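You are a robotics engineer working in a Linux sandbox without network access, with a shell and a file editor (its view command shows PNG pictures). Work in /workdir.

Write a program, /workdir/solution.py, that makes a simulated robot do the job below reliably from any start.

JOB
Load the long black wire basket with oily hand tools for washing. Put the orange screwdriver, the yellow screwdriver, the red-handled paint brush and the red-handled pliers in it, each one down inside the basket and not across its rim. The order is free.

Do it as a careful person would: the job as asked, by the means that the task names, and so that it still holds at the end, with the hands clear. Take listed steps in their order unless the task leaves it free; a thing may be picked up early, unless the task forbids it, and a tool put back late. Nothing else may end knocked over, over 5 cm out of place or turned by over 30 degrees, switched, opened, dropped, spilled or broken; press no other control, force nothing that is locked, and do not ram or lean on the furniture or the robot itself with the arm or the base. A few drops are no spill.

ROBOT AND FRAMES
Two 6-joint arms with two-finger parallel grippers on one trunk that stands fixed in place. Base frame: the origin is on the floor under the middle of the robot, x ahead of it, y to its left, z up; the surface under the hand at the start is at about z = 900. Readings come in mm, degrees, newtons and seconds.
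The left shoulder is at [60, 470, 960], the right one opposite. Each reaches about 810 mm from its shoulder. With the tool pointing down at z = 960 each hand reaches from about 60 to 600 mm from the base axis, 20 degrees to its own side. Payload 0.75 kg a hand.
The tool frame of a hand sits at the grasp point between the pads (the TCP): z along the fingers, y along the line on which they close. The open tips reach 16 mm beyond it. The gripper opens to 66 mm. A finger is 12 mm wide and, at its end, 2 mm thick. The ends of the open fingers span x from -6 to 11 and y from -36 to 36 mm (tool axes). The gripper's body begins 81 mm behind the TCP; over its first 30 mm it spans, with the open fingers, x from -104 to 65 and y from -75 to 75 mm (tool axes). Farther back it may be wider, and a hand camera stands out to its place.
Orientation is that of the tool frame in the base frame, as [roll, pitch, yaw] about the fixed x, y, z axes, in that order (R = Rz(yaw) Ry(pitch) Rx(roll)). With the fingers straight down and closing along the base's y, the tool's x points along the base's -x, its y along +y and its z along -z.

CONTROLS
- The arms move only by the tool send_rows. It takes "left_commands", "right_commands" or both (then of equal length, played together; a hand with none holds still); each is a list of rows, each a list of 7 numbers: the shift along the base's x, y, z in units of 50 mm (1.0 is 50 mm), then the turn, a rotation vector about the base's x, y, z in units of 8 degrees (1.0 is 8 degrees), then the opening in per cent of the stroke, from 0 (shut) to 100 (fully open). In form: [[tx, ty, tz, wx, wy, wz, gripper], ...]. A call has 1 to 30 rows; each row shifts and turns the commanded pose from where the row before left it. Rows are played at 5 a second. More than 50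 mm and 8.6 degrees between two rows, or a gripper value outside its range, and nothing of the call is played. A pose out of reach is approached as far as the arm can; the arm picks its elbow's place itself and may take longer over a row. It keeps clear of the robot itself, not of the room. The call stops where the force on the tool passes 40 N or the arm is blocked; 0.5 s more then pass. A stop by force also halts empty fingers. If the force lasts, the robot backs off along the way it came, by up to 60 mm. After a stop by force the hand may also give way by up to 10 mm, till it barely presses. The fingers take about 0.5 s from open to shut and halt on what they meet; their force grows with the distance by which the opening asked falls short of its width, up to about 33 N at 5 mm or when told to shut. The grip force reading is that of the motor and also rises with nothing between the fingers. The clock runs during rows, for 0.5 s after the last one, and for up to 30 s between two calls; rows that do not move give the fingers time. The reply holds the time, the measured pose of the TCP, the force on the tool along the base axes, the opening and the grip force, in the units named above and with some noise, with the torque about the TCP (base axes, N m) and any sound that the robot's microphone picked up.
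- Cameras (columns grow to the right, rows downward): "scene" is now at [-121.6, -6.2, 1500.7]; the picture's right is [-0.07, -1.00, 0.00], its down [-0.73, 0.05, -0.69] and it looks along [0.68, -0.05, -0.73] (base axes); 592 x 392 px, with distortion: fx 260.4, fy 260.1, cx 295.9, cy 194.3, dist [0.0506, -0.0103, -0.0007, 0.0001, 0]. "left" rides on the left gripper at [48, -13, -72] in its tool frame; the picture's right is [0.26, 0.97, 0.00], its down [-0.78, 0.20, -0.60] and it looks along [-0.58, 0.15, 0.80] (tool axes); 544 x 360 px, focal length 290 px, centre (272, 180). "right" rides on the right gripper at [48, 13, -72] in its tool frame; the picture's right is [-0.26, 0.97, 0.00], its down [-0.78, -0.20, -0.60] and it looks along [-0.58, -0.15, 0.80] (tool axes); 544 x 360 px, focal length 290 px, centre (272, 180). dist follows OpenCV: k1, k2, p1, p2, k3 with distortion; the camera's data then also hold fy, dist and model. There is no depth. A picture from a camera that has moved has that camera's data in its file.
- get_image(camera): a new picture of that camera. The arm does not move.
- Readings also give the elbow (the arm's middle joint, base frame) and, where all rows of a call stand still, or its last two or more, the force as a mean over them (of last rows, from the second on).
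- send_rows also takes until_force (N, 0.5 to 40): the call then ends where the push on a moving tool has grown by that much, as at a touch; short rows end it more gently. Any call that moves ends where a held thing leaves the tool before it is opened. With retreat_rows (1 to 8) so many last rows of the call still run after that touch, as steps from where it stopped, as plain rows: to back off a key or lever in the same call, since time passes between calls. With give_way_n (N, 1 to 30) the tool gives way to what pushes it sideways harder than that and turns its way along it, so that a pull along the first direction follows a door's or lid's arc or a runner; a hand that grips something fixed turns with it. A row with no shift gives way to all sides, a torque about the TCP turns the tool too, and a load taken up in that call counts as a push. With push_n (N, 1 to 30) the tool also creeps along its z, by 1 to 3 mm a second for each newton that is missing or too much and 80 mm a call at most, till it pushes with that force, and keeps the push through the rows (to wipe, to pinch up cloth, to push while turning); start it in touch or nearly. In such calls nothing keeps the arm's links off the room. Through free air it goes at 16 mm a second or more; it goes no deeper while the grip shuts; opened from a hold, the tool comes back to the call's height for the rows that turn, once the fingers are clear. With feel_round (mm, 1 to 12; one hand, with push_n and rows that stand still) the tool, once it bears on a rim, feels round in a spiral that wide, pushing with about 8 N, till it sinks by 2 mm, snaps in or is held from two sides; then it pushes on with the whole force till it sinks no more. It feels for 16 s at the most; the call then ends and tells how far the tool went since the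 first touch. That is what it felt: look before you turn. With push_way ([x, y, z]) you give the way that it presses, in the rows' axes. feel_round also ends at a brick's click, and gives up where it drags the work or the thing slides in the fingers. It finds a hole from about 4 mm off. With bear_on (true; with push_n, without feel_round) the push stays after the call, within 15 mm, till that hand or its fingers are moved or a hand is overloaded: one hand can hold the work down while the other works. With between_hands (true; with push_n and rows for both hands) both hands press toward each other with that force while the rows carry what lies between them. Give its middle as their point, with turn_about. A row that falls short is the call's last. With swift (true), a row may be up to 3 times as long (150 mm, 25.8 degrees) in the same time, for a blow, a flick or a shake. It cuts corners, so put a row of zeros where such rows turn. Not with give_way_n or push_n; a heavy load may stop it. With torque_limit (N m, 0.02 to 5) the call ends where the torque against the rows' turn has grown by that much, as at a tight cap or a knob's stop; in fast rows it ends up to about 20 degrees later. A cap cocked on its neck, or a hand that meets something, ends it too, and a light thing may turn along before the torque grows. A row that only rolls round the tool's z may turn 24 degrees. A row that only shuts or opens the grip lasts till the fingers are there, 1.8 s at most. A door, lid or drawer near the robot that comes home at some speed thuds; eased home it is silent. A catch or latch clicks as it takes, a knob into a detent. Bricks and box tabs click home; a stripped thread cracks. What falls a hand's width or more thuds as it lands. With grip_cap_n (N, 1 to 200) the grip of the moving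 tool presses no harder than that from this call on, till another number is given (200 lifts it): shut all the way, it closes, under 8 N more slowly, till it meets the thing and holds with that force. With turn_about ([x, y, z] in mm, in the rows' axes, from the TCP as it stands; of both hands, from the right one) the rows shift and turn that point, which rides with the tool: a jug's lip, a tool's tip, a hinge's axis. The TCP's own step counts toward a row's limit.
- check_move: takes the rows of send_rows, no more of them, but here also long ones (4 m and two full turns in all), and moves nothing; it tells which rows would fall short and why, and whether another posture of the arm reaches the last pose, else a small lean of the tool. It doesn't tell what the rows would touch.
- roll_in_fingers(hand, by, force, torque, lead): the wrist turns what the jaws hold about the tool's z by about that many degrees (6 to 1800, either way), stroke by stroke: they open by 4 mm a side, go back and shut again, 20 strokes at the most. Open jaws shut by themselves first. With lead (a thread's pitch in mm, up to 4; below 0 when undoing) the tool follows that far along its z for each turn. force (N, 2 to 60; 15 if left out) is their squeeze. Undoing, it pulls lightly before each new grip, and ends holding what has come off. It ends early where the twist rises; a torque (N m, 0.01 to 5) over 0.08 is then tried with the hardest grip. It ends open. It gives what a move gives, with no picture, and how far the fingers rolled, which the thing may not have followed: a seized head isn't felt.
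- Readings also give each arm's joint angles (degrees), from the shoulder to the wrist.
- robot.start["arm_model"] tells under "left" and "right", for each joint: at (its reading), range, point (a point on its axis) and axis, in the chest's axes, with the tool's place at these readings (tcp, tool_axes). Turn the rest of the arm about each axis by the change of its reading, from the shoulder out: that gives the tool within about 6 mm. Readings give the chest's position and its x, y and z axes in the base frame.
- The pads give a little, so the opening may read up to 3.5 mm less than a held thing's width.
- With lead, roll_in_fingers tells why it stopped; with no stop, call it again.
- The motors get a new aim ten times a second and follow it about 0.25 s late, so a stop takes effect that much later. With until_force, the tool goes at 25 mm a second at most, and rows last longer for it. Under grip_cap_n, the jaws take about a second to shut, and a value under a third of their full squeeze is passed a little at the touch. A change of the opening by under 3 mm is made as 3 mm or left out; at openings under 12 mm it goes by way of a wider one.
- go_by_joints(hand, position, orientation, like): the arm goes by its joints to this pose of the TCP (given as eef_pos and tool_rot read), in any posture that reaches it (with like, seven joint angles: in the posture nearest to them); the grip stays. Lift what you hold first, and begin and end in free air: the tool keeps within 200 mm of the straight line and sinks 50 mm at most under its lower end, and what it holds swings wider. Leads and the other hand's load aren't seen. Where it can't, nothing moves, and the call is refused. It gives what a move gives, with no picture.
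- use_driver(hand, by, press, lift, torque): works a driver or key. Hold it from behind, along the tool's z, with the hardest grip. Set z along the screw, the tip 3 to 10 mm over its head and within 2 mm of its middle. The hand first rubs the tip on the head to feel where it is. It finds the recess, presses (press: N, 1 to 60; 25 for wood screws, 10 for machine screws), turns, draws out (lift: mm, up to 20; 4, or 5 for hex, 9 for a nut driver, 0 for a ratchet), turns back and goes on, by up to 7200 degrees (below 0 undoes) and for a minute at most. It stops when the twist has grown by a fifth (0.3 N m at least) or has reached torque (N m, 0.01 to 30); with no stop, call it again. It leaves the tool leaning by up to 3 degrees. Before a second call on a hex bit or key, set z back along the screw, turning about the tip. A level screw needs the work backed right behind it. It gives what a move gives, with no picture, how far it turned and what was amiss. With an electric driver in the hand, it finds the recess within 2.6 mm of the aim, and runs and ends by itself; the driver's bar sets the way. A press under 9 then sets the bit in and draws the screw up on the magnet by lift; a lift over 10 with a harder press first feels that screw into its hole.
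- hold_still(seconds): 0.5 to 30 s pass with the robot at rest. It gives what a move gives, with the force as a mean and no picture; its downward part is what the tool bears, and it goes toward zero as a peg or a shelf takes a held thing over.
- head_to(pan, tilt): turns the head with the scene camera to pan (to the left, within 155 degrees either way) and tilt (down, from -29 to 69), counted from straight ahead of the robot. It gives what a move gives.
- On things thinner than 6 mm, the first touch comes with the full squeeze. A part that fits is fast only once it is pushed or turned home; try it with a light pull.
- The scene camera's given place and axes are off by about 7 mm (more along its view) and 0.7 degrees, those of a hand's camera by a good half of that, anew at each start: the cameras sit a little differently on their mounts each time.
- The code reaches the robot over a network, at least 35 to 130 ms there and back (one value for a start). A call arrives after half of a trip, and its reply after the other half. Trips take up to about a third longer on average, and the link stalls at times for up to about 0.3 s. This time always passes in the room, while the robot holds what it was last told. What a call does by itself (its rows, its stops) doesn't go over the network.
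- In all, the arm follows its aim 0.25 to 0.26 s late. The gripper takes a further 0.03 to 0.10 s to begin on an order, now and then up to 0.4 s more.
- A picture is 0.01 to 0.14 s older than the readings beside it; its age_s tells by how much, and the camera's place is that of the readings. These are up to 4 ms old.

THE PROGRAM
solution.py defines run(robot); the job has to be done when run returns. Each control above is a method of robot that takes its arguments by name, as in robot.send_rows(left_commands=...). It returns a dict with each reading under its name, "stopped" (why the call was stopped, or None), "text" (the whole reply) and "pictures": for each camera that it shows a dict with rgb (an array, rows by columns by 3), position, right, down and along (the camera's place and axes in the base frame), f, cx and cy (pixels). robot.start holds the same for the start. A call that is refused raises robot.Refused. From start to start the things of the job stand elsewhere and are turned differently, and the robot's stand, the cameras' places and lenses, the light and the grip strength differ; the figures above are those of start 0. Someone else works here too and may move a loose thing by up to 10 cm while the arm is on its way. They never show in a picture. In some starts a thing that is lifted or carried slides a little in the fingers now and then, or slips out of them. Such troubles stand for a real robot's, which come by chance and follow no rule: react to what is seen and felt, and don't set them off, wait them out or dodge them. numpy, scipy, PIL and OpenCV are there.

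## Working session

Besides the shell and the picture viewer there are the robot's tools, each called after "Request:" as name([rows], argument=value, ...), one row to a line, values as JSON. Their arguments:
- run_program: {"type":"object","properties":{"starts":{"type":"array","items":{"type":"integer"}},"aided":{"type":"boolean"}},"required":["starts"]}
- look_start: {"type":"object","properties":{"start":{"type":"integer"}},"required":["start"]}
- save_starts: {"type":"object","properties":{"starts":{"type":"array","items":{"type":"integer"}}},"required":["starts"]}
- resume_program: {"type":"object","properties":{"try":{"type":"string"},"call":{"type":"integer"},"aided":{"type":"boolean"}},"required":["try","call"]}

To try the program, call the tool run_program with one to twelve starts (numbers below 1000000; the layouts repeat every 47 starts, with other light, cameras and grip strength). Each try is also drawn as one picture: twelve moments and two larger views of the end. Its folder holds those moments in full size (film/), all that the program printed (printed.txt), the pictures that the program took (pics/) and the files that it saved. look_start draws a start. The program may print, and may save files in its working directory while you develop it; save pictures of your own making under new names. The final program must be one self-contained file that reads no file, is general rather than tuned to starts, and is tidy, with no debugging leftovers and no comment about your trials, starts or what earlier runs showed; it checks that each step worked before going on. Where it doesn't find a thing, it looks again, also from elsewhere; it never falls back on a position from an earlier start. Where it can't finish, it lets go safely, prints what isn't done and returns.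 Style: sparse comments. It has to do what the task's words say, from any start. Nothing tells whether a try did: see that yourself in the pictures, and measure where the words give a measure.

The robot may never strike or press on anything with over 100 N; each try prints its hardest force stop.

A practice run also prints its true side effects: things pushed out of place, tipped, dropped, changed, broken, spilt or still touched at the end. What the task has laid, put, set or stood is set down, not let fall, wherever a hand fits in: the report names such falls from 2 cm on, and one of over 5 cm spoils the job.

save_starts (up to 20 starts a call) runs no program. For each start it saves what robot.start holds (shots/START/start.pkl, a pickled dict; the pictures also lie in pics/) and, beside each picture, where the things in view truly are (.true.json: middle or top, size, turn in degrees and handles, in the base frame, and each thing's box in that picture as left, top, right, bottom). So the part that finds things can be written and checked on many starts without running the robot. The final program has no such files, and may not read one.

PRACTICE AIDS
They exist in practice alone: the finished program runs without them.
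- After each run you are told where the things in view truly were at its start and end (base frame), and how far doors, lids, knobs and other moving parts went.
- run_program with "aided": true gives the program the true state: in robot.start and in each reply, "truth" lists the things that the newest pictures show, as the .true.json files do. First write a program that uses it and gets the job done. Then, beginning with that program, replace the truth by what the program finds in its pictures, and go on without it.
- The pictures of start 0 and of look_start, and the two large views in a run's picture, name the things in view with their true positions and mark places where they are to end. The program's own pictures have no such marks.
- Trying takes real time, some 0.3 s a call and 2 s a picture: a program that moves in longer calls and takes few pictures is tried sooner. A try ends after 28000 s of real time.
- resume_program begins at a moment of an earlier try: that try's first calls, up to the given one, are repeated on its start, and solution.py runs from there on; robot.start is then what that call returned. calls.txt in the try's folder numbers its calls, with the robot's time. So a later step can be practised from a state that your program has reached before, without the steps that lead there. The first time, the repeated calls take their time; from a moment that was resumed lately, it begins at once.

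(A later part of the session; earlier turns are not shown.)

View /workdir/pics/z.png

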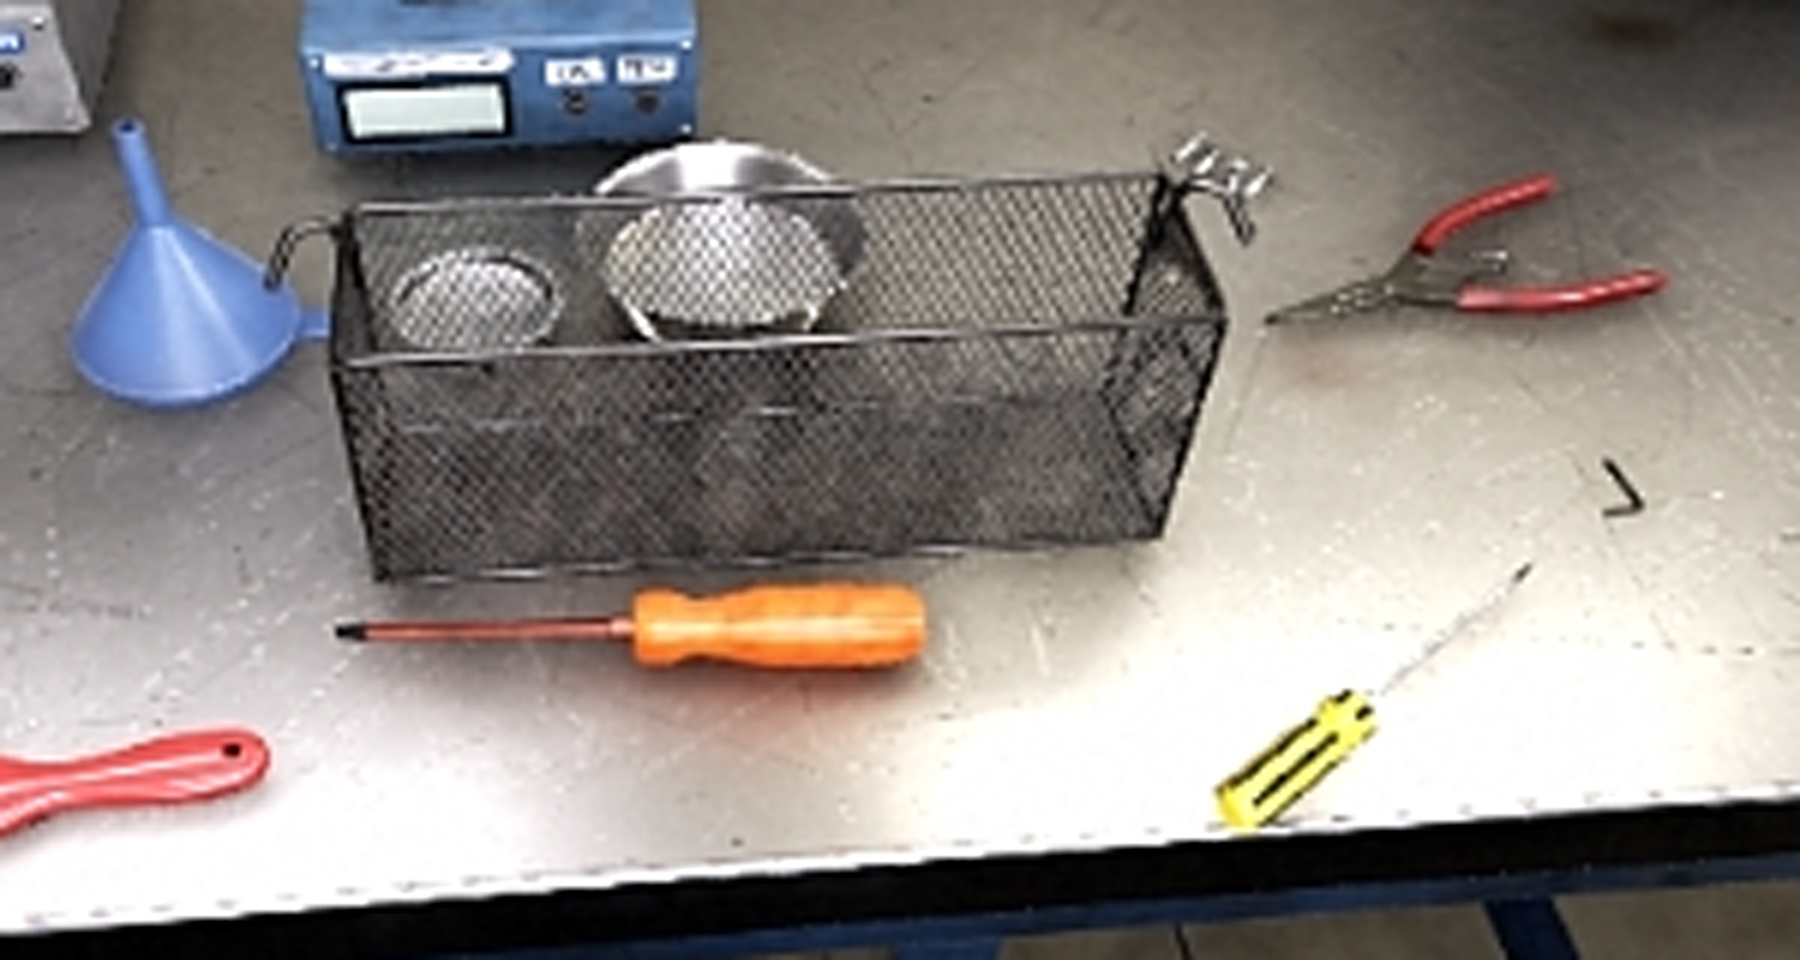

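View /workdir/pics/sheet1.png

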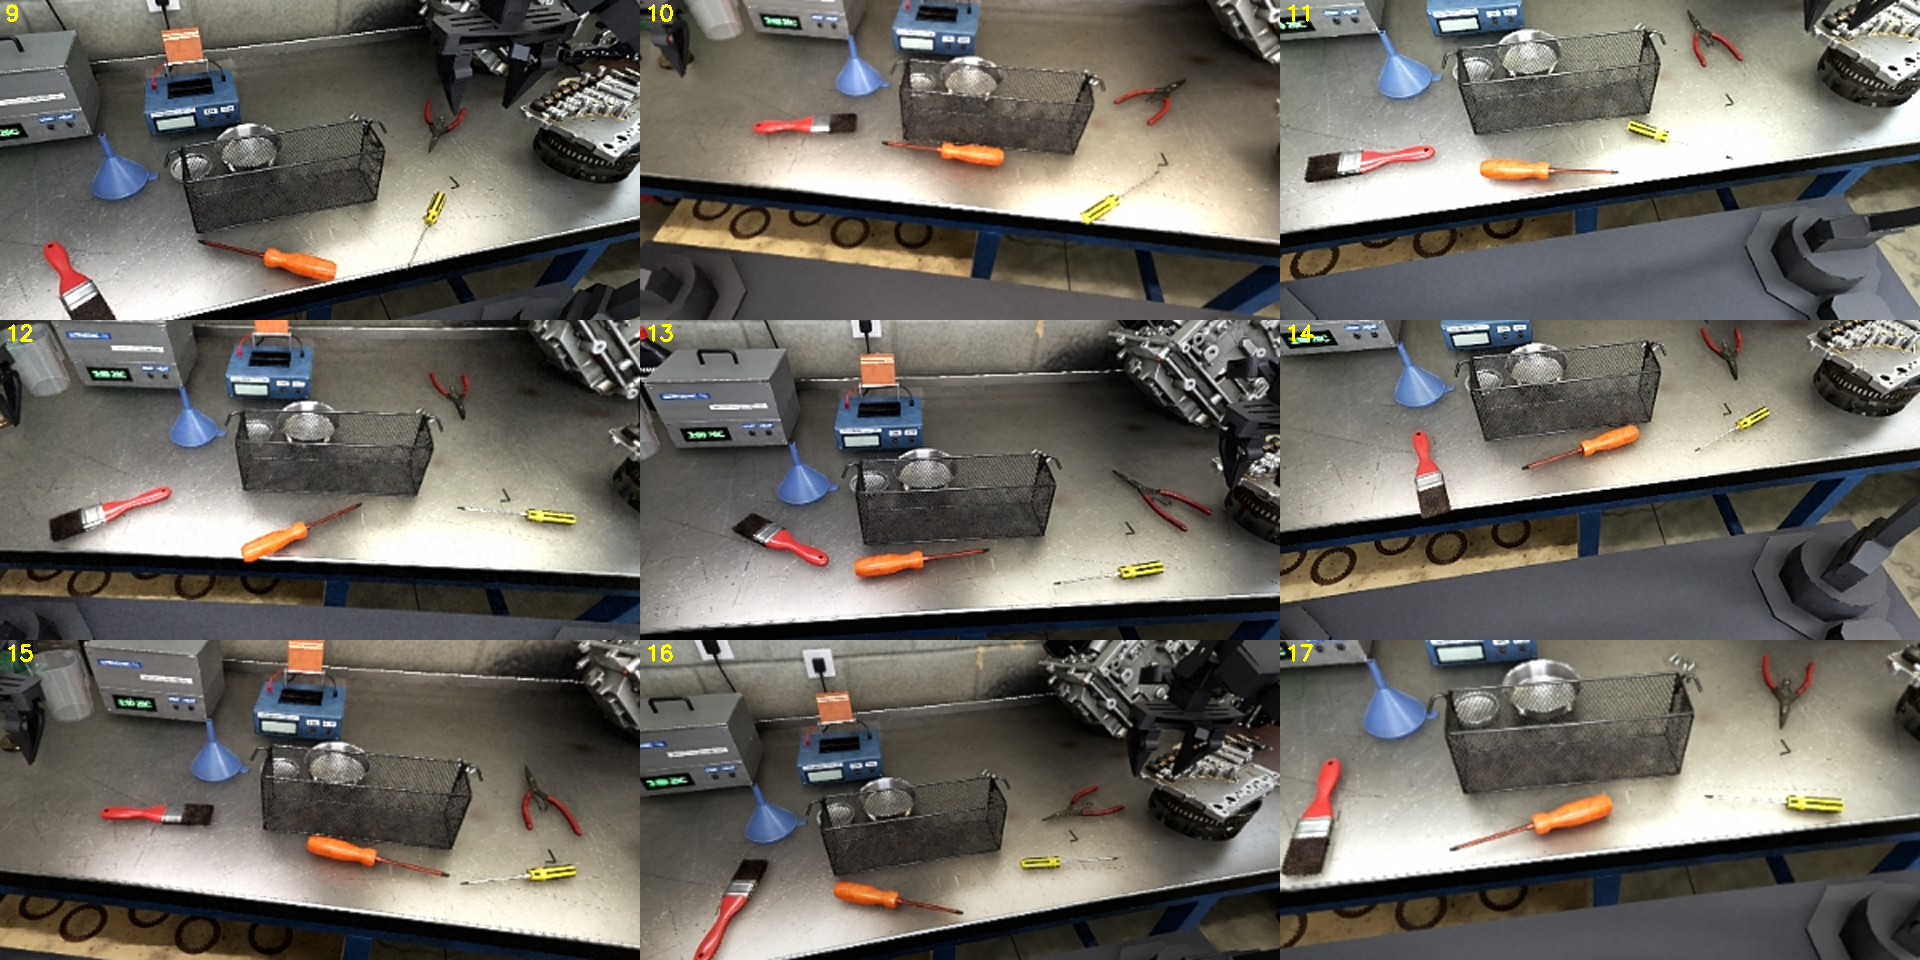

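View /workdir/pics/sheet3.png

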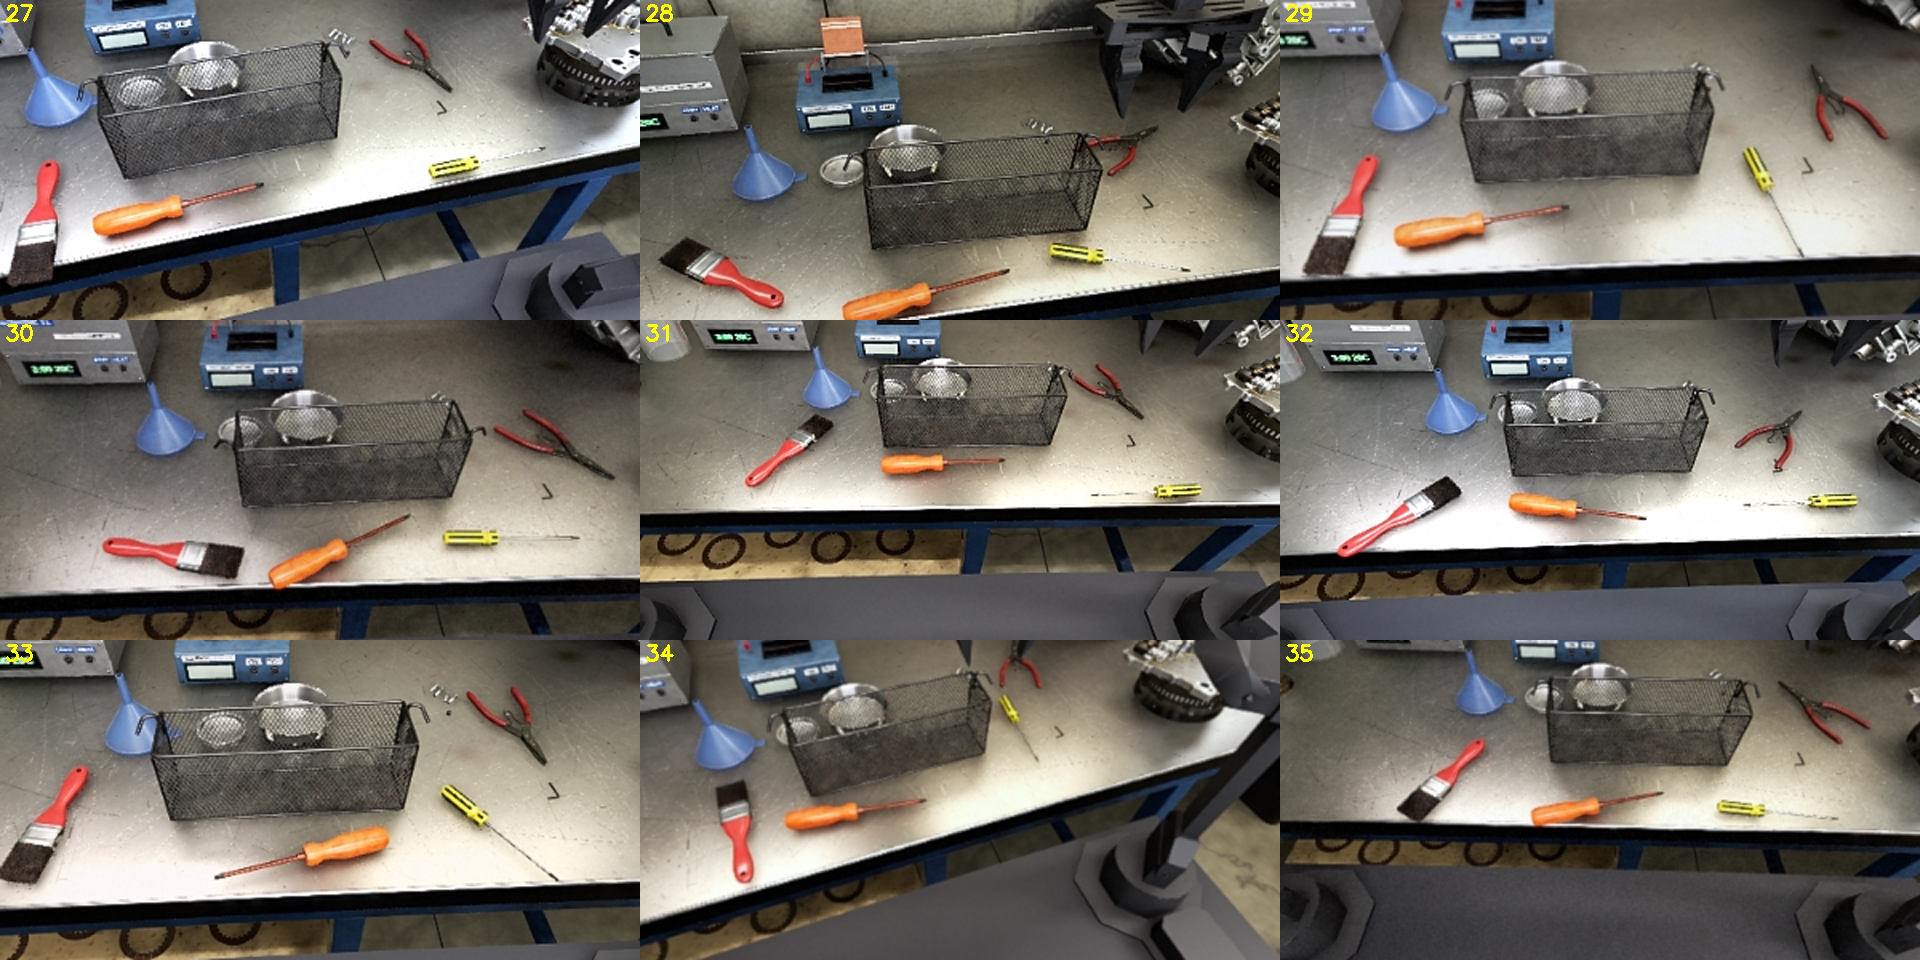

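```bash
cd /workdir; mkdir -p dev; cat > dev/common.py <<'E'
import cv2,numpy as np,pickle,json
def load(s): return pickle.load(open(f'/workdir/shots/{s}/start.pkl','rb'))
def truth(s):
    T={}
    for c in ['scene','left','right']:
        for t in json.load(open(f'/workdir/shots/{s}/pics/000_{c}.true.json'))['things']:
            T.setdefault(t['name'],t)
    return T
def KD(p):
    K=np.array([[p['f'],0,p['cx']],[0,p.get('fy',p['f']),p['cy']],[0,0,1.]])
    return K,np.array(p.get('dist',np.zeros(5)),float)
def Rof(p): return np.array([p['right'],p['down'],p['along']],float)
def ray(p,uv):
    K,D=KD(p); uv=np.asarray(uv,float).reshape(-1,1,2)
    n=cv2.undistortPoints(uv,K,D).reshape(-1,2)
    return np.c_[n,np.ones(len(n))]@Rof(p)
def onz(p,uv,z):
    r=ray(p,uv); o=np.array(p['position'])
    return o+r*((z-o[2])/r[:,2])[:,None]
def proj(p,X):
    K,D=KD(p); X=(np.asarray(X,float).reshape(-1,3)-np.array(p['position']))@Rof(p).T
    return cv2.projectPoints(X,np.zeros(3),np.zeros(3),K,D)[0].reshape(-1,2)
E
python3 - <<'E'
import sys; sys.path.insert(0,'/workdir/dev')
from common import *
p=load(5)['pictures']['scene']
f=lambda u,v:[180+(u+.5)/6-.5,100+(v+.5)/6-.5]
b=onz(p,[f(378,580),f(1160,536),f(1105,390)],902);print(b)
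for z in [1000,1010,1020,1030,1040]:
    t=onz(p,[f(335,365),f(1225,318),f(1165,178),f(345,210)],z);print(z,t.round().tolist(),np.linalg.norm(t[0]-t[1]),np.linalg.norm(t[2]-t[1]))
q=onz(p,[f(1268,321),f(1555,182),f(1663,280),f(1385,295),f(1420,250),f(1460,298)],906);print(q.round(),np.linalg.norm(q[1]-q[2]),np.linalg.norm(q[0]-q[2]),np.linalg.norm(q[4]-q[5]))
print(truth(5)['ring pliers'],truth(5)['pliers handle'])
ims=[load(s)['pictures']['right']['rgb'][:,:,::-1] for s in (0,1,5,13,16,22)]
cv2.imwrite('/workdir/pics/z.png',np.vstack([np.hstack(ims[:3]),np.hstack(ims[3:])]))
E
```

```text
[[ 406.79770228  100.02638503  902.        ]
 [ 404.43270108 -271.54459114  902.        ]
 [ 507.78730055 -270.10775754  902.        ]]
1000 [[448.0, 107.0, 1000.0], [446.0, -292.0, 1000.0], [552.0, -292.0, 1000.0], [560.0, 108.0, 1000.0]] 398.21693573252355 105.96129201813801
1010 [[436.0, 104.0, 1010.0], [435.0, -286.0, 1010.0], [539.0, -287.0, 1010.0], [546.0, 106.0, 1010.0]] 390.2206117218303 103.8335552306253
1020 [[425.0, 102.0, 1020.0], [423.0, -280.0, 1020.0], [525.0, -281.0, 1020.0], [532.0, 104.0, 1020.0]] 382.2242877111371 101.70581844311246
1030 [[413.0, 100.0, 1030.0], [412.0, -274.0, 1030.0], [512.0, -275.0, 1030.0], [519.0, 101.0, 1030.0]] 374.22796370044387 99.57808165559955
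1040 [[402.0, 97.0, 1040.0], [401.0, -269.0, 1040.0], [498.0, -269.0, 1040.0], [505.0, 99.0, 1040.0]] 366.2316396897506 97.45034486808682
[[ 549. -367.  906.]
 [ 655. -566.  906.]
 [ 563. -587.  906.]
 [ 565. -436.  906.]
 [ 601. -468.  906.]
 [ 559. -475.  906.]] 93.57716658806159 220.2317286132898 42.674628402993676
{'name': 'ring pliers', 'centre': [551.0, -470.0, 906.0], 'size': [47.0, 222.0, 15.0], 'yaw': -2.0, 'tilt': 0, 'foot_top_z': [899.0, 914.0], 'box': [391, 142, 458, 153]} {'name': 'pliers handle', 'centre': [598.0, -485.0, 906.0], 'moves': 'turns', 'axis': [0.0, 0.0, -1.0], 'pivot': [550.0, -429.0, 904.0], 'now': -0.0, 'shut_open': [0.0, 24.0], 'box': [391, 129, 439, 154]}
```

View /workdir/pics/z.png

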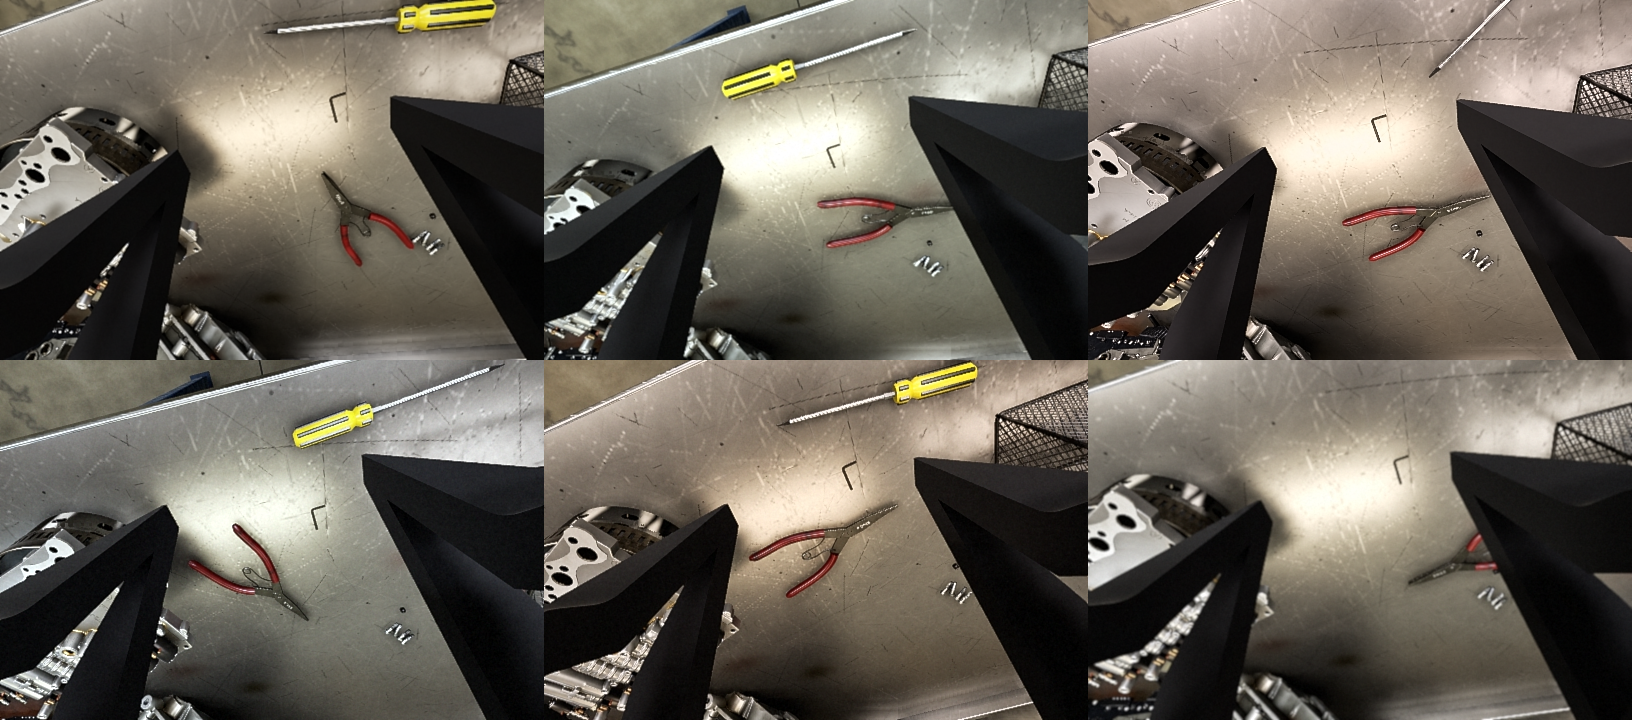

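```bash
cd /workdir; cat > dev/probe_lib.py <<'E'
import numpy as np, pickle, time
from scipy.spatial.transform import Rotation as Rot
def Rm(rpy): return Rot.from_euler('xyz',rpy,degrees=True).as_matrix()
def RV(v): return Rot.from_rotvec(np.radians(v)).as_matrix()
DOWN=np.diag([-1.,1,-1])
class P:
    def __init__(s,robot):
        s.r=robot; s.last=robot.start; s.log=[]
        s.cmd={h:(np.array(s.last[h+'_eef_pos'],float),Rm(s.last[h+'_tool_rot'])) for h in('left','right')}
        s.g={'left':100,'right':100}
    def pose(s,h): return np.array(s.last[h+'_eef_pos'],float),Rm(s.last[h+'_tool_rot'])
    def rec(s,tag,r):
        s.last={**s.last,**r}; s.log.append((tag,r)); return r
    def go(s,h,p,R=None,g=None,step=35,ang=7,hold=0,rebase=False,**kw):
        p0,R0=s.pose(h) if rebase else s.cmd[h]
        p=np.array(p,float); R=s.cmd[h][1] if R is None else R
        if g is not None: s.g[h]=g
        w=np.degrees(Rot.from_matrix(R@R0.T).as_rotvec())
        n=int(max(1,np.ceil(np.linalg.norm(p-p0)/step),np.ceil(np.linalg.norm(w)/ang)))
        rows=[[*((p-p0)/n/50),*(w/n/8),s.g[h]]]*n+[[0]*6+[s.g[h]]]*hold
        rows=[[float(v) for v in r] for r in rows]
        for i in range(0,len(rows),30):
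            r=s.rec('go',s.r.send_rows(**{h+'_commands':rows[i:i+30]},**kw))
            if r['stopped']: break
        s.cmd[h]=(p,R)
        q,Q=s.pose(h)
        print(h,'t',r['t'],'cmd',p.round(1),'err',(q-p).round(1),'rot',np.degrees(Rot.from_matrix(Q@R.T).as_rotvec()).round(1),'F',r[h+'_ft_force'],'open',r[h+'_opening'],r[h+'_grip_force'],'stop',r['stopped'],'pics',list(r.get('pictures',{})))
        return r
    def pic(s,c,tag='pic'):
        r=s.r.get_image(camera=c); s.log.append((tag,{**s.last,**r})); return r
    def save(s): pickle.dump(s.log,open('log.pkl','wb'))
E
cat dev/probe_lib.py > solution.py; cat >> solution.py <<'E'
def run(robot):
    s=P(robot)
    print([m for m in dir(robot) if not m.startswith('_')])
    for i in range(3): r=s.go('right',s.cmd['right'][0])
    print(r['text']); print(r.keys())
    r=s.go('right',[350,-200,1150],DOWN)
    for i in range(3): r=s.go('right',s.cmd['right'][0])
    r=s.pic('scene'); print(r['text']); print(r.keys())
    print(robot.check_move(right_commands=[[4,4,0,0,0,0,100]])['text'])
    # left camera looks toward -y
    s.go('left',[330,230,1230],RV([-60,0,0])@RV([0,0,90])@DOWN)
    s.go('right',[330,-130,1150],DOWN)
    for yaw,g in [(0,100),(0,0),(45,0),(90,0),(90,100),(135,50),(180,50)]:
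        s.go('right',[330,-130,1150],RV([0,0,yaw])@DOWN,g=g,hold=3)
        s.pic('left'); s.pic('scene')
    s.save()
E
```

```text
(no output)
```

Request:
run_program(starts=[0], aided=true)

```text
start 0: the program ran to its end; ended at 30 s after 32 calls; force stops 0; side effects: none; picture: runs/004_start0/film.png
truly, at the start (base frame, mm): orange screwdriver middle [261.0, 33.0, 920.0], turned 96.0 degrees; mesh basket top [445.0, -80.0, 905.0], turned -90.0 degrees; yellow screwdriver middle [323.0, -393.0, 913.0], turned -100.0 degrees; paint brush middle [426.0, 271.0, 908.0], turned 91.0 degrees; ring pliers middle [599.0, -441.0, 906.0], turned 94.0 degrees; hex key middle [404.0, -434.0, 902.0], turned -175.0 degrees; shift solenoid middle [472.0, -660.0, 1011.0], turned -158.0 degrees; shift solenoid middle [486.0, -692.0, 1011.0], turned -158.0 degrees; shift solenoid middle [496.0, -720.0, 1011.0], turned -158.0 degrees; shift solenoid middle [506.0, -751.0, 1011.0], turned -158.0 degrees; valve body middle [454.0, -775.0, 1010.0], turned -158.0 degrees; clutch drum middle [421.0, -759.0, 940.0], turned -90.0 degrees; pliers handle middle [609.0, -393.0, 906.0], turned to -0.0 degrees (shut 0.0, open 24.0); shift solenoid middle [518.0, -782.0, 1011.0], turned -158.0 degrees; funnel middle [580.0, 240.0, 962.0], turned -90.0 degrees; spacer sleeve middle [609.0, -323.0, 903.0], turned -90.0 degrees
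truly, at the end (base frame, mm): orange screwdriver middle [261.0, 33.0, 920.0], turned 96.0 degrees; mesh basket top [445.0, -80.0, 905.0], turned -90.0 degrees; yellow screwdriver middle [323.0, -393.0, 913.0], turned -100.0 degrees; paint brush middle [426.0, 271.0, 908.0], turned 91.0 degrees; ring pliers middle [599.0, -441.0, 906.0], turned 94.0 degrees; mesh basket middle [445.0, -80.0, 972.0], turned -90.0 degrees; steel parts dish middle [590.0, -30.0, 921.0], turned -90.0 degrees; funnel middle [580.0, 240.0, 962.0], turned -90.0 degrees; servo cover middle [580.0, 100.0, 906.0], turned -90.0 degrees
truly, parts that move: pliers handle turns from 0 (shut) to 24 (open) degrees: -0 at the start, -0 to -0 on the way, -0 at the end
, [0.0, 0.0, 1.0]]
head pan, tilt: [-4.2, 46.7]
dict_keys(['stopped', 'text', 't', 'left_eef_pos', 'left_tool_rot', 'left_ft_force', 'left_mean force', 'left_wrist_torque', 'left_opening', 'left_grip_force', 'left_joint angles', 'left_elbow', 'right_eef_pos', 'right_tool_rot', 'right_ft_force', 'right_mean force', 'right_wrist_torque', 'right_opening', 'right_grip_force', 'right_joint angles', 'right_elbow', "right joints allow a turn about the tool's z of", 'chest position', 'chest axes', 'head pan, tilt', 'truth', 'pictures'])
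right t 4.6 cmd [ 350. -200. 1150.] err [-2.2 -1.2 -2.3] rot [-0.4  0.  -0.2] F [-13.0, -12.6, -15.1] open 65.9 0.1 stop None pics []
right t 5.5 cmd [ 350. -200. 1150.] err [-1.5 -0.2 -2.2] rot [-0.4  0.  -0.2] F [-13.2, -13.7, -15.6] open 65.9 0.0 stop None pics []
right t 6.3 cmd [ 350. -200. 1150.] err [-1.4 -0.1 -2.1] rot [-0.4  0.  -0.2] F [-12.5, -13.2, -14.0] open 65.9 0.1 stop None pics []
right t 7.1 cmd [ 350. -200. 1150.] err [-1.4  0.  -1.9] rot [-0.3 -0.1 -0.1] F [-12.2, -12.6, -12.8] open 65.9 0.0 stop None pics []
taken
dict_keys(['stopped', 'text', 'taken', 'truth', 'pictures'])
right hand would fall short: row 1 (row 1: joint 5 at its end (1 is at the shoulder); short by 216.0 mm and 0.0 degrees; no clear posture reaches the last pose from here)
left t 11.0 cmd [ 330.  230. 1230.] err [ 7.7  0.4 -5. ] rot [ 1.7  1.  -0.1] F [13.8, -1.4, 9.2] open 65.9 0.0 stop None pics []
right t 12.4 cmd [ 330. -130. 1150.] err [-1.1 -1.9 -3.1] rot [-0.5 -0.   0.1] F [-14.5, -21.3, -19.0] open 65.9 0.1 stop None pics []
right t 13.8 cmd [ 330. -130. 1150.] err [-1.  -1.4 -2.7] rot [-0.5 -0.1  0.1] F [-14.2, -19.2, -16.8] open 65.9 0.1 stop None pics []
right t 15.8 cmd [ 330. -130. 1150.] err [-1.1 -0.9 -2.9] rot [-0.6 -0.1  0.1] F [-10.5, -14.7, -11.8] open 0.0 25.2 stop None pics []
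right t 18.6 cmd [ 330. -130. 1150.] err [-0.2  1.1 -2.4] rot [-0.2 -0.2 -0.1] F [-7.7, -11.3, -9.2] open 0.0 24.3 stop None pics []
right t 21.5 cmd [ 330. -130. 1150.] err [-0.5  0.9 -2.9] rot [ 0.   0.6 -0.3] F [-8.8, -11.0, -8.4] open 0.0 25.0 stop None pics []
right t 23.6 cmd [ 330. -130. 1150.] err [-0.3  1.3 -2.7] rot [-0.   0.6  0.1] F [0.8, 1.0, 3.4] open 65.9 0.1 stop None pics []
right t 26.4 cmd [ 330. -130. 1150.] err [-0.3  1.7 -2.4] rot [-0.1  0.8 -0.1] F [7.5, 10.0, 12.7] open 33.1 0.1 stop None pics []
right t 29.2 cmd [ 330. -130. 1150.] err [-0.4  1.7 -2.4] rot [-0.5  1.1 -0.1] F [6.8, 7.9, 11.7] open 33.1 0.0 stop None pics []
```

```bash
cd /workdir; ls runs/004_start0 runs/004_start0/*/; head -60 runs/004_start0/printed.txt; cat runs/004_start0/calls.txt | cut -c1-200
```

```text
runs/004_start0:
calls.txt
film
film.png
log.pkl
pics
printed.txt
solution.py

runs/004_start0/film/:
00_0s.png
01_5s.png
02_7s.png
03_12s.png
04_14s.png
05_16s.png
06_19s.png
07_22s.png
08_24s.png
09_27s.png
10_29s.png
11_30s.png

runs/004_start0/pics/:
000_left.json
000_left.png
000_right.json
000_right.png
000_scene.json
000_scene.png
009_scene.json
009_scene.png
015_left.json
015_left.png
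016_scene.json
016_scene.png
018_left.json
018_left.png
019_scene.json
019_scene.png
021_left.json
021_left.png
022_scene.json
022_scene.png
024_left.json
024_left.png
025_scene.json
025_scene.png
027_left.json
027_left.png
028_scene.json
028_scene.png
030_left.json
030_left.png
031_scene.json
031_scene.png
033_left.json
033_left.png
034_scene.json
034_scene.png
['Refused', 'start']
right t 0.8 cmd [ 300.2 -469.9 1157.8] err [0. 0. 0.] rot [0. 0. 0.] F [-1.1, -0.7, -2.5] open 65.9 0.1 stop None pics []
right t 1.6 cmd [ 300.2 -469.9 1157.8] err [0. 0. 0.] rot [0. 0. 0.] F [-0.4, -0.7, -1.2] open 65.9 0.0 stop None pics []
right t 2.4 cmd [ 300.2 -469.9 1157.8] err [-0.1  0.   0. ] rot [0. 0. 0.] F [-0.3, -0.6, -1.5] open 65.9 0.1 stop None pics []
t: 2.4
left_eef_pos: [300.4, 470.5, 1157.6]
left_tool_rot: [-179.9, -0.5, 180.0]
left_ft_force: [-0.6, -0.5, -1.3]
left_mean force: [-0.38, -0.24, -0.87]
left_wrist_torque: [0.02, -0.24, 0.01]
left_opening: 65.9
left_grip_force: 0.0
left_joint angles: [-0.1, -19.2, 0.0, 90.8, 0.1, 108.9, -0.2]
left_elbow: [18.0, 470.1, 1263.0]
right_eef_pos: [300.1, -469.9, 1157.8]
right_tool_rot: [179.9, -0.5, 179.9]
right_ft_force: [-0.3, -0.6, -1.5]
right_mean force: [-0.39, 0.05, -1.42]
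right_wrist_torque: [0.02, -0.3, 0.0]
right_opening: 65.9
right_grip_force: 0.1
right_joint angles: [0.0, -19.2, 0.0, 90.8, 0.1, 109.0, 0.1]
right_elbow: [17.1, -470.1, 1263.0]
right joints allow a turn about the tool's z of: [170.0, -170.0]
chest position: [-0.0, 0.0, 959.9]
chest axes: [[1.0, 0.0, 0.0], [0.0, 1.0, 0.0], [0.0, 0.0, 1.0]]
head pan, tilt: [-4.2, 46.7]
dict_keys(['stopped', 'text', 't', 'left_eef_pos', 'left_tool_rot', 'left_ft_force', 'left_mean force', 'left_wrist_torque', 'left_opening', 'left_grip_force', 'left_joint angles', 'left_elbow', 'right_eef_pos', 'right_tool_rot', 'right_ft_force', 'right_mean force', 'right_wrist_torque', 'right_opening', 'right_grip_force', 'right_joint angles', 'right_elbow', "right joints allow a turn about the tool's z of", 'chest position', 'chest axes', 'head pan, tilt', 'truth', 'pictures'])
right t 4.6 cmd [ 350. -200. 1150.] err [-2.2 -1.2 -2.3] rot [-0.4  0.  -0.2] F [-13.0, -12.6, -15.1] open 65.9 0.1 stop None pics []
right t 5.5 cmd [ 350. -200. 1150.] err [-1.5 -0.2 -2.2] rot [-0.4  0.  -0.2] F [-13.2, -13.7, -15.6] open 65.9 0.0 stop None pics []
right t 6.3 cmd [ 350. -200. 1150.] err [-1.4 -0.1 -2.1] rot [-0.4  0.  -0.2] F [-12.5, -13.2, -14.0] open 65.9 0.1 stop None pics []
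right t 7.1 cmd [ 350. -200. 1150.] err [-1.4  0.  -1.9] rot [-0.3 -0.1 -0.1] F [-12.2, -12.6, -12.8] open 65.9 0.0 stop None pics []
taken
dict_keys(['stopped', 'text', 'taken', 'truth', 'pictures'])
right hand would fall short: row 1 (row 1: joint 5 at its end (1 is at the shoulder); short by 216.0 mm and 0.0 degrees; no clear posture reaches the last pose from here)
left t 11.0 cmd [ 330.  230. 1230.] err [ 7.7  0.4 -5. ] rot [ 1.7  1.  -0.1] F [13.8, -1.4, 9.2] open 65.9 0.0 stop None pics []
right t 12.4 cmd [ 330. -130. 1150.] err [-1.1 -1.9 -3.1] rot [-0.5 -0.   0.1] F [-14.5, -21.3, -19.0] open 65.9 0.1 stop None pics []
right t 13.8 cmd [ 330. -130. 1150.] err [-1.  -1.4 -2.7] rot [-0.5 -0.1  0.1] F [-14.2, -19.2, -16.8] open 65.9 0.1 stop None pics []
right t 15.8 cmd [ 330. -130. 1150.] err [-1.1 -0.9 -2.9] rot [-0.6 -0.1  0.1] F [-10.5, -14.7, -11.8] open 0.0 25.2 stop None pics []
right t 18.6 cmd [ 330. -130. 1150.] err [-0.2  1.1 -2.4] rot [-0.2 -0.2 -0.1] F [-7.7, -11.3, -9.2] open 0.0 24.3 stop None pics []
right t 21.5 cmd [ 330. -130. 1150.] err [-0.5  0.9 -2.9] rot [ 0.   0.6 -0.3] F [-8.8, -11.0, -8.4] open 0.0 25.0 stop None pics []
right t 23.6 cmd [ 330. -130. 1150.] err [-0.3  1.3 -2.7] rot [-0.   0.6  0.1] F [0.8, 1.0, 3.4] open 65.9 0.1 stop None pics []
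right t 26.4 cmd [ 330. -130. 1150.] err [-0.3  1.7 -2.4] rot [-0.1  0.8 -0.1] F [7.5, 10.0, 12.7] open 33.1 0.1 stop None pics []
right t 29.2 cmd [ 330. -130. 1150.] err [-0.4  1.7 -2.4] rot [-0.5  1.1 -0.1] F [6.8, 7.9, 11.7] open 33.1 0.0 stop None pics []
1 0.8 s send_rows
2 1.6 s send_rows
3 2.4 s send_rows
4 4.6 s send_rows
5 5.5 s send_rows
6 6.3 s send_rows
7 7.1 s send_rows
8 7.2 s get_image
9 7.3 s check_move
10 11.0 s send_rows
11 12.4 s send_rows
12 13.8 s send_rows
13 13.9 s get_image
14 14.0 s get_image
15 15.8 s send_rows
16 15.9 s get_image
17 16.0 s get_image
18 18.6 s send_rows
19 18.8 s get_image
20 18.9 s get_image
21 21.5 s send_rows
22 21.6 s get_image
23 21.7 s get_image
24 23.6 s send_rows
25 23.7 s get_image
26 23.8 s get_image
27 26.4 s send_rows
28 26.5 s get_image
29 26.6 s get_image
30 29.2 s send_rows
31 29.4 s get_image
32 29.5 s get_image
```

View /workdir/runs/004_start0/film.png

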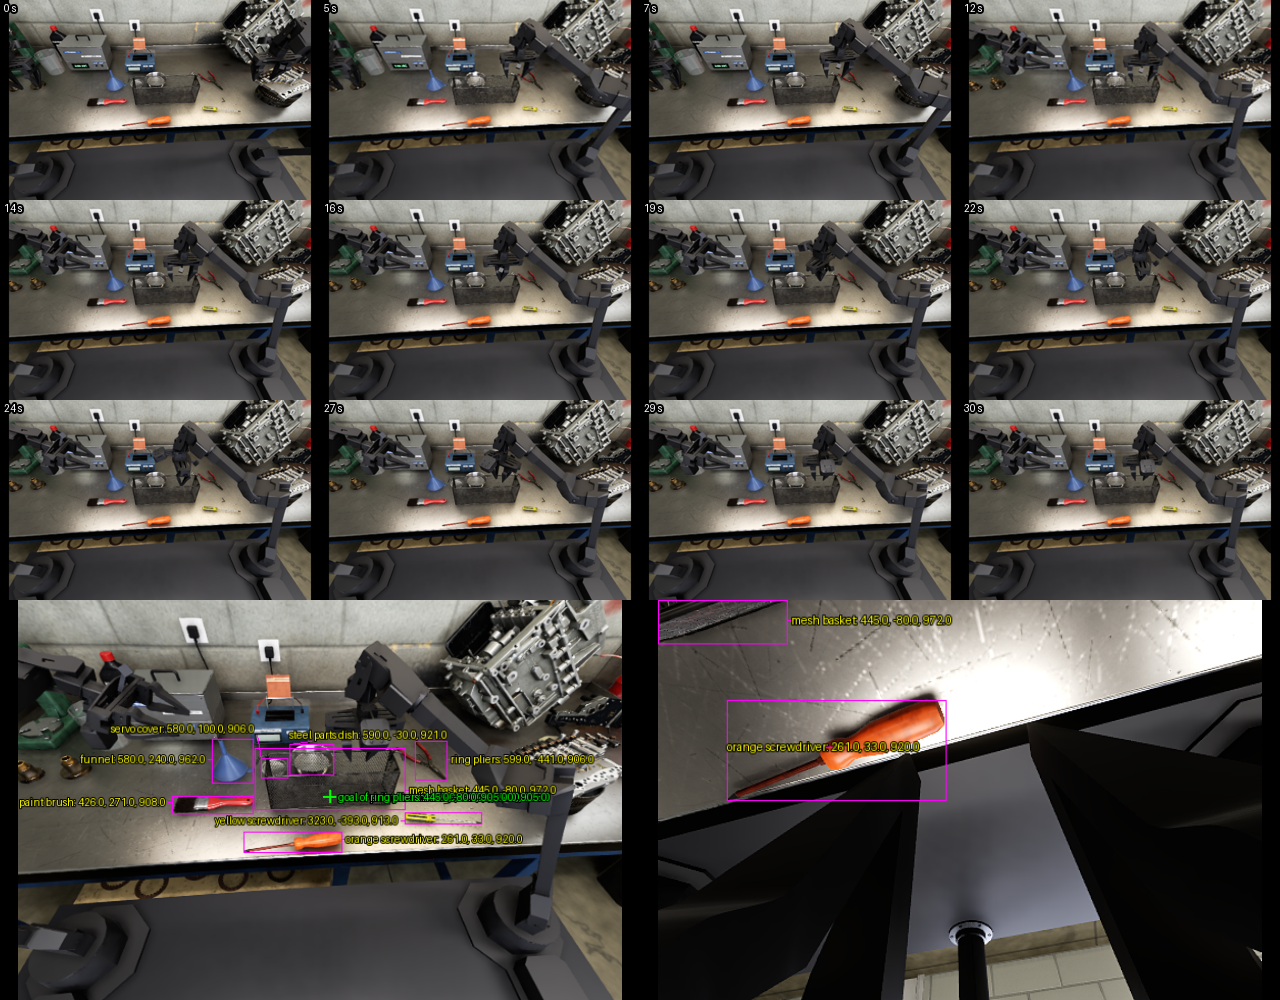

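```bash
cd /workdir; python3 - <<'E'
import cv2,numpy as np,pickle
R='runs/004_start0/pics/'
ims=[cv2.imread(R+f'{i:03d}_left.png') for i in (15,18,21,24,27,30)]
g=lambda im:(255*(im/255.)**0.55).astype(np.uint8)
cv2.imwrite('pics/z.png',g(np.vstack([np.hstack(ims[:3]),np.hstack(ims[3:])])))
ims=[cv2.resize(cv2.imread(R+f'{i:03d}_scene.png')[40:200,290:450],None,fx=3.5,fy=3.5,interpolation=cv2.INTER_CUBIC) for i in (16,19,22,25,28,31)]
cv2.imwrite('pics/z2.png',g(np.vstack([np.hstack(ims[:3]),np.hstack(ims[3:])])))
L=pickle.load(open('runs/004_start0/log.pkl','rb'))
print(L[-1][1]['truth'])
E
```

```text
[{'name': 'orange screwdriver', 'centre': [261.0, 33.0, 920.0], 'size': [256.0, 31.0, 35.0], 'yaw': 96.0, 'tilt': 3, 'foot_top_z': [896.0, 944.0]}, {'name': 'mesh basket', 'top': [445.0, -80.0, 905.0], 'size': [340.0, 82.0], 'yaw': -90.0}, {'name': 'yellow screwdriver', 'centre': [323.0, -393.0, 913.0], 'size': [209.0, 20.0, 23.0], 'yaw': -100.0, 'tilt': 2, 'foot_top_z': [898.0, 929.0]}, {'name': 'paint brush', 'centre': [426.0, 271.0, 908.0], 'size': [220.0, 51.0, 17.0], 'yaw': 91.0, 'tilt': 0, 'foot_top_z': [900.0, 917.0], 'handles': [[427.0, 207.0, 908.0]]}, {'name': 'ring pliers', 'centre': [599.0, -441.0, 906.0], 'size': [47.0, 222.0, 15.0], 'yaw': 94.0, 'tilt': 0, 'foot_top_z': [899.0, 914.0]}, {'name': 'mesh basket', 'centre': [445.0, -80.0, 972.0], 'size': [434.0, 102.0, 145.0], 'yaw': -90.0, 'tilt': 0, 'foot_top_z': [900.0, 1045.0]}, {'name': 'steel parts dish', 'centre': [590.0, -30.0, 921.0], 'size': [150.0, 146.0, 42.0], 'yaw': -90.0, 'tilt': 0, 'foot_top_z': [900.0, 942.0]}, {'name': 'funnel', 'centre': [580.0, 240.0, 962.0], 'size': [135.0, 115.0, 125.0], 'yaw': -90.0, 'tilt': 0, 'foot_top_z': [900.0, 1025.0]}, {'name': 'hex key', 'centre': [404.0, -434.0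, 902.0], 'size': [34.0, 20.0, 4.0], 'yaw': -175.0, 'tilt': 0, 'foot_top_z': [900.0, 904.0]}, {'name': 'servo cover', 'centre': [580.0, 100.0, 906.0], 'size': [90.0, 90.0, 12.0], 'yaw': -90.0, 'tilt': 0, 'foot_top_z': [900.0, 912.0]}, {'name': 'spacer sleeve', 'centre': [609.0, -323.0, 903.0], 'size': [8.0, 8.0, 7.0], 'yaw': -90.0, 'tilt': 0, 'foot_top_z': [900.0, 907.0]}]
```

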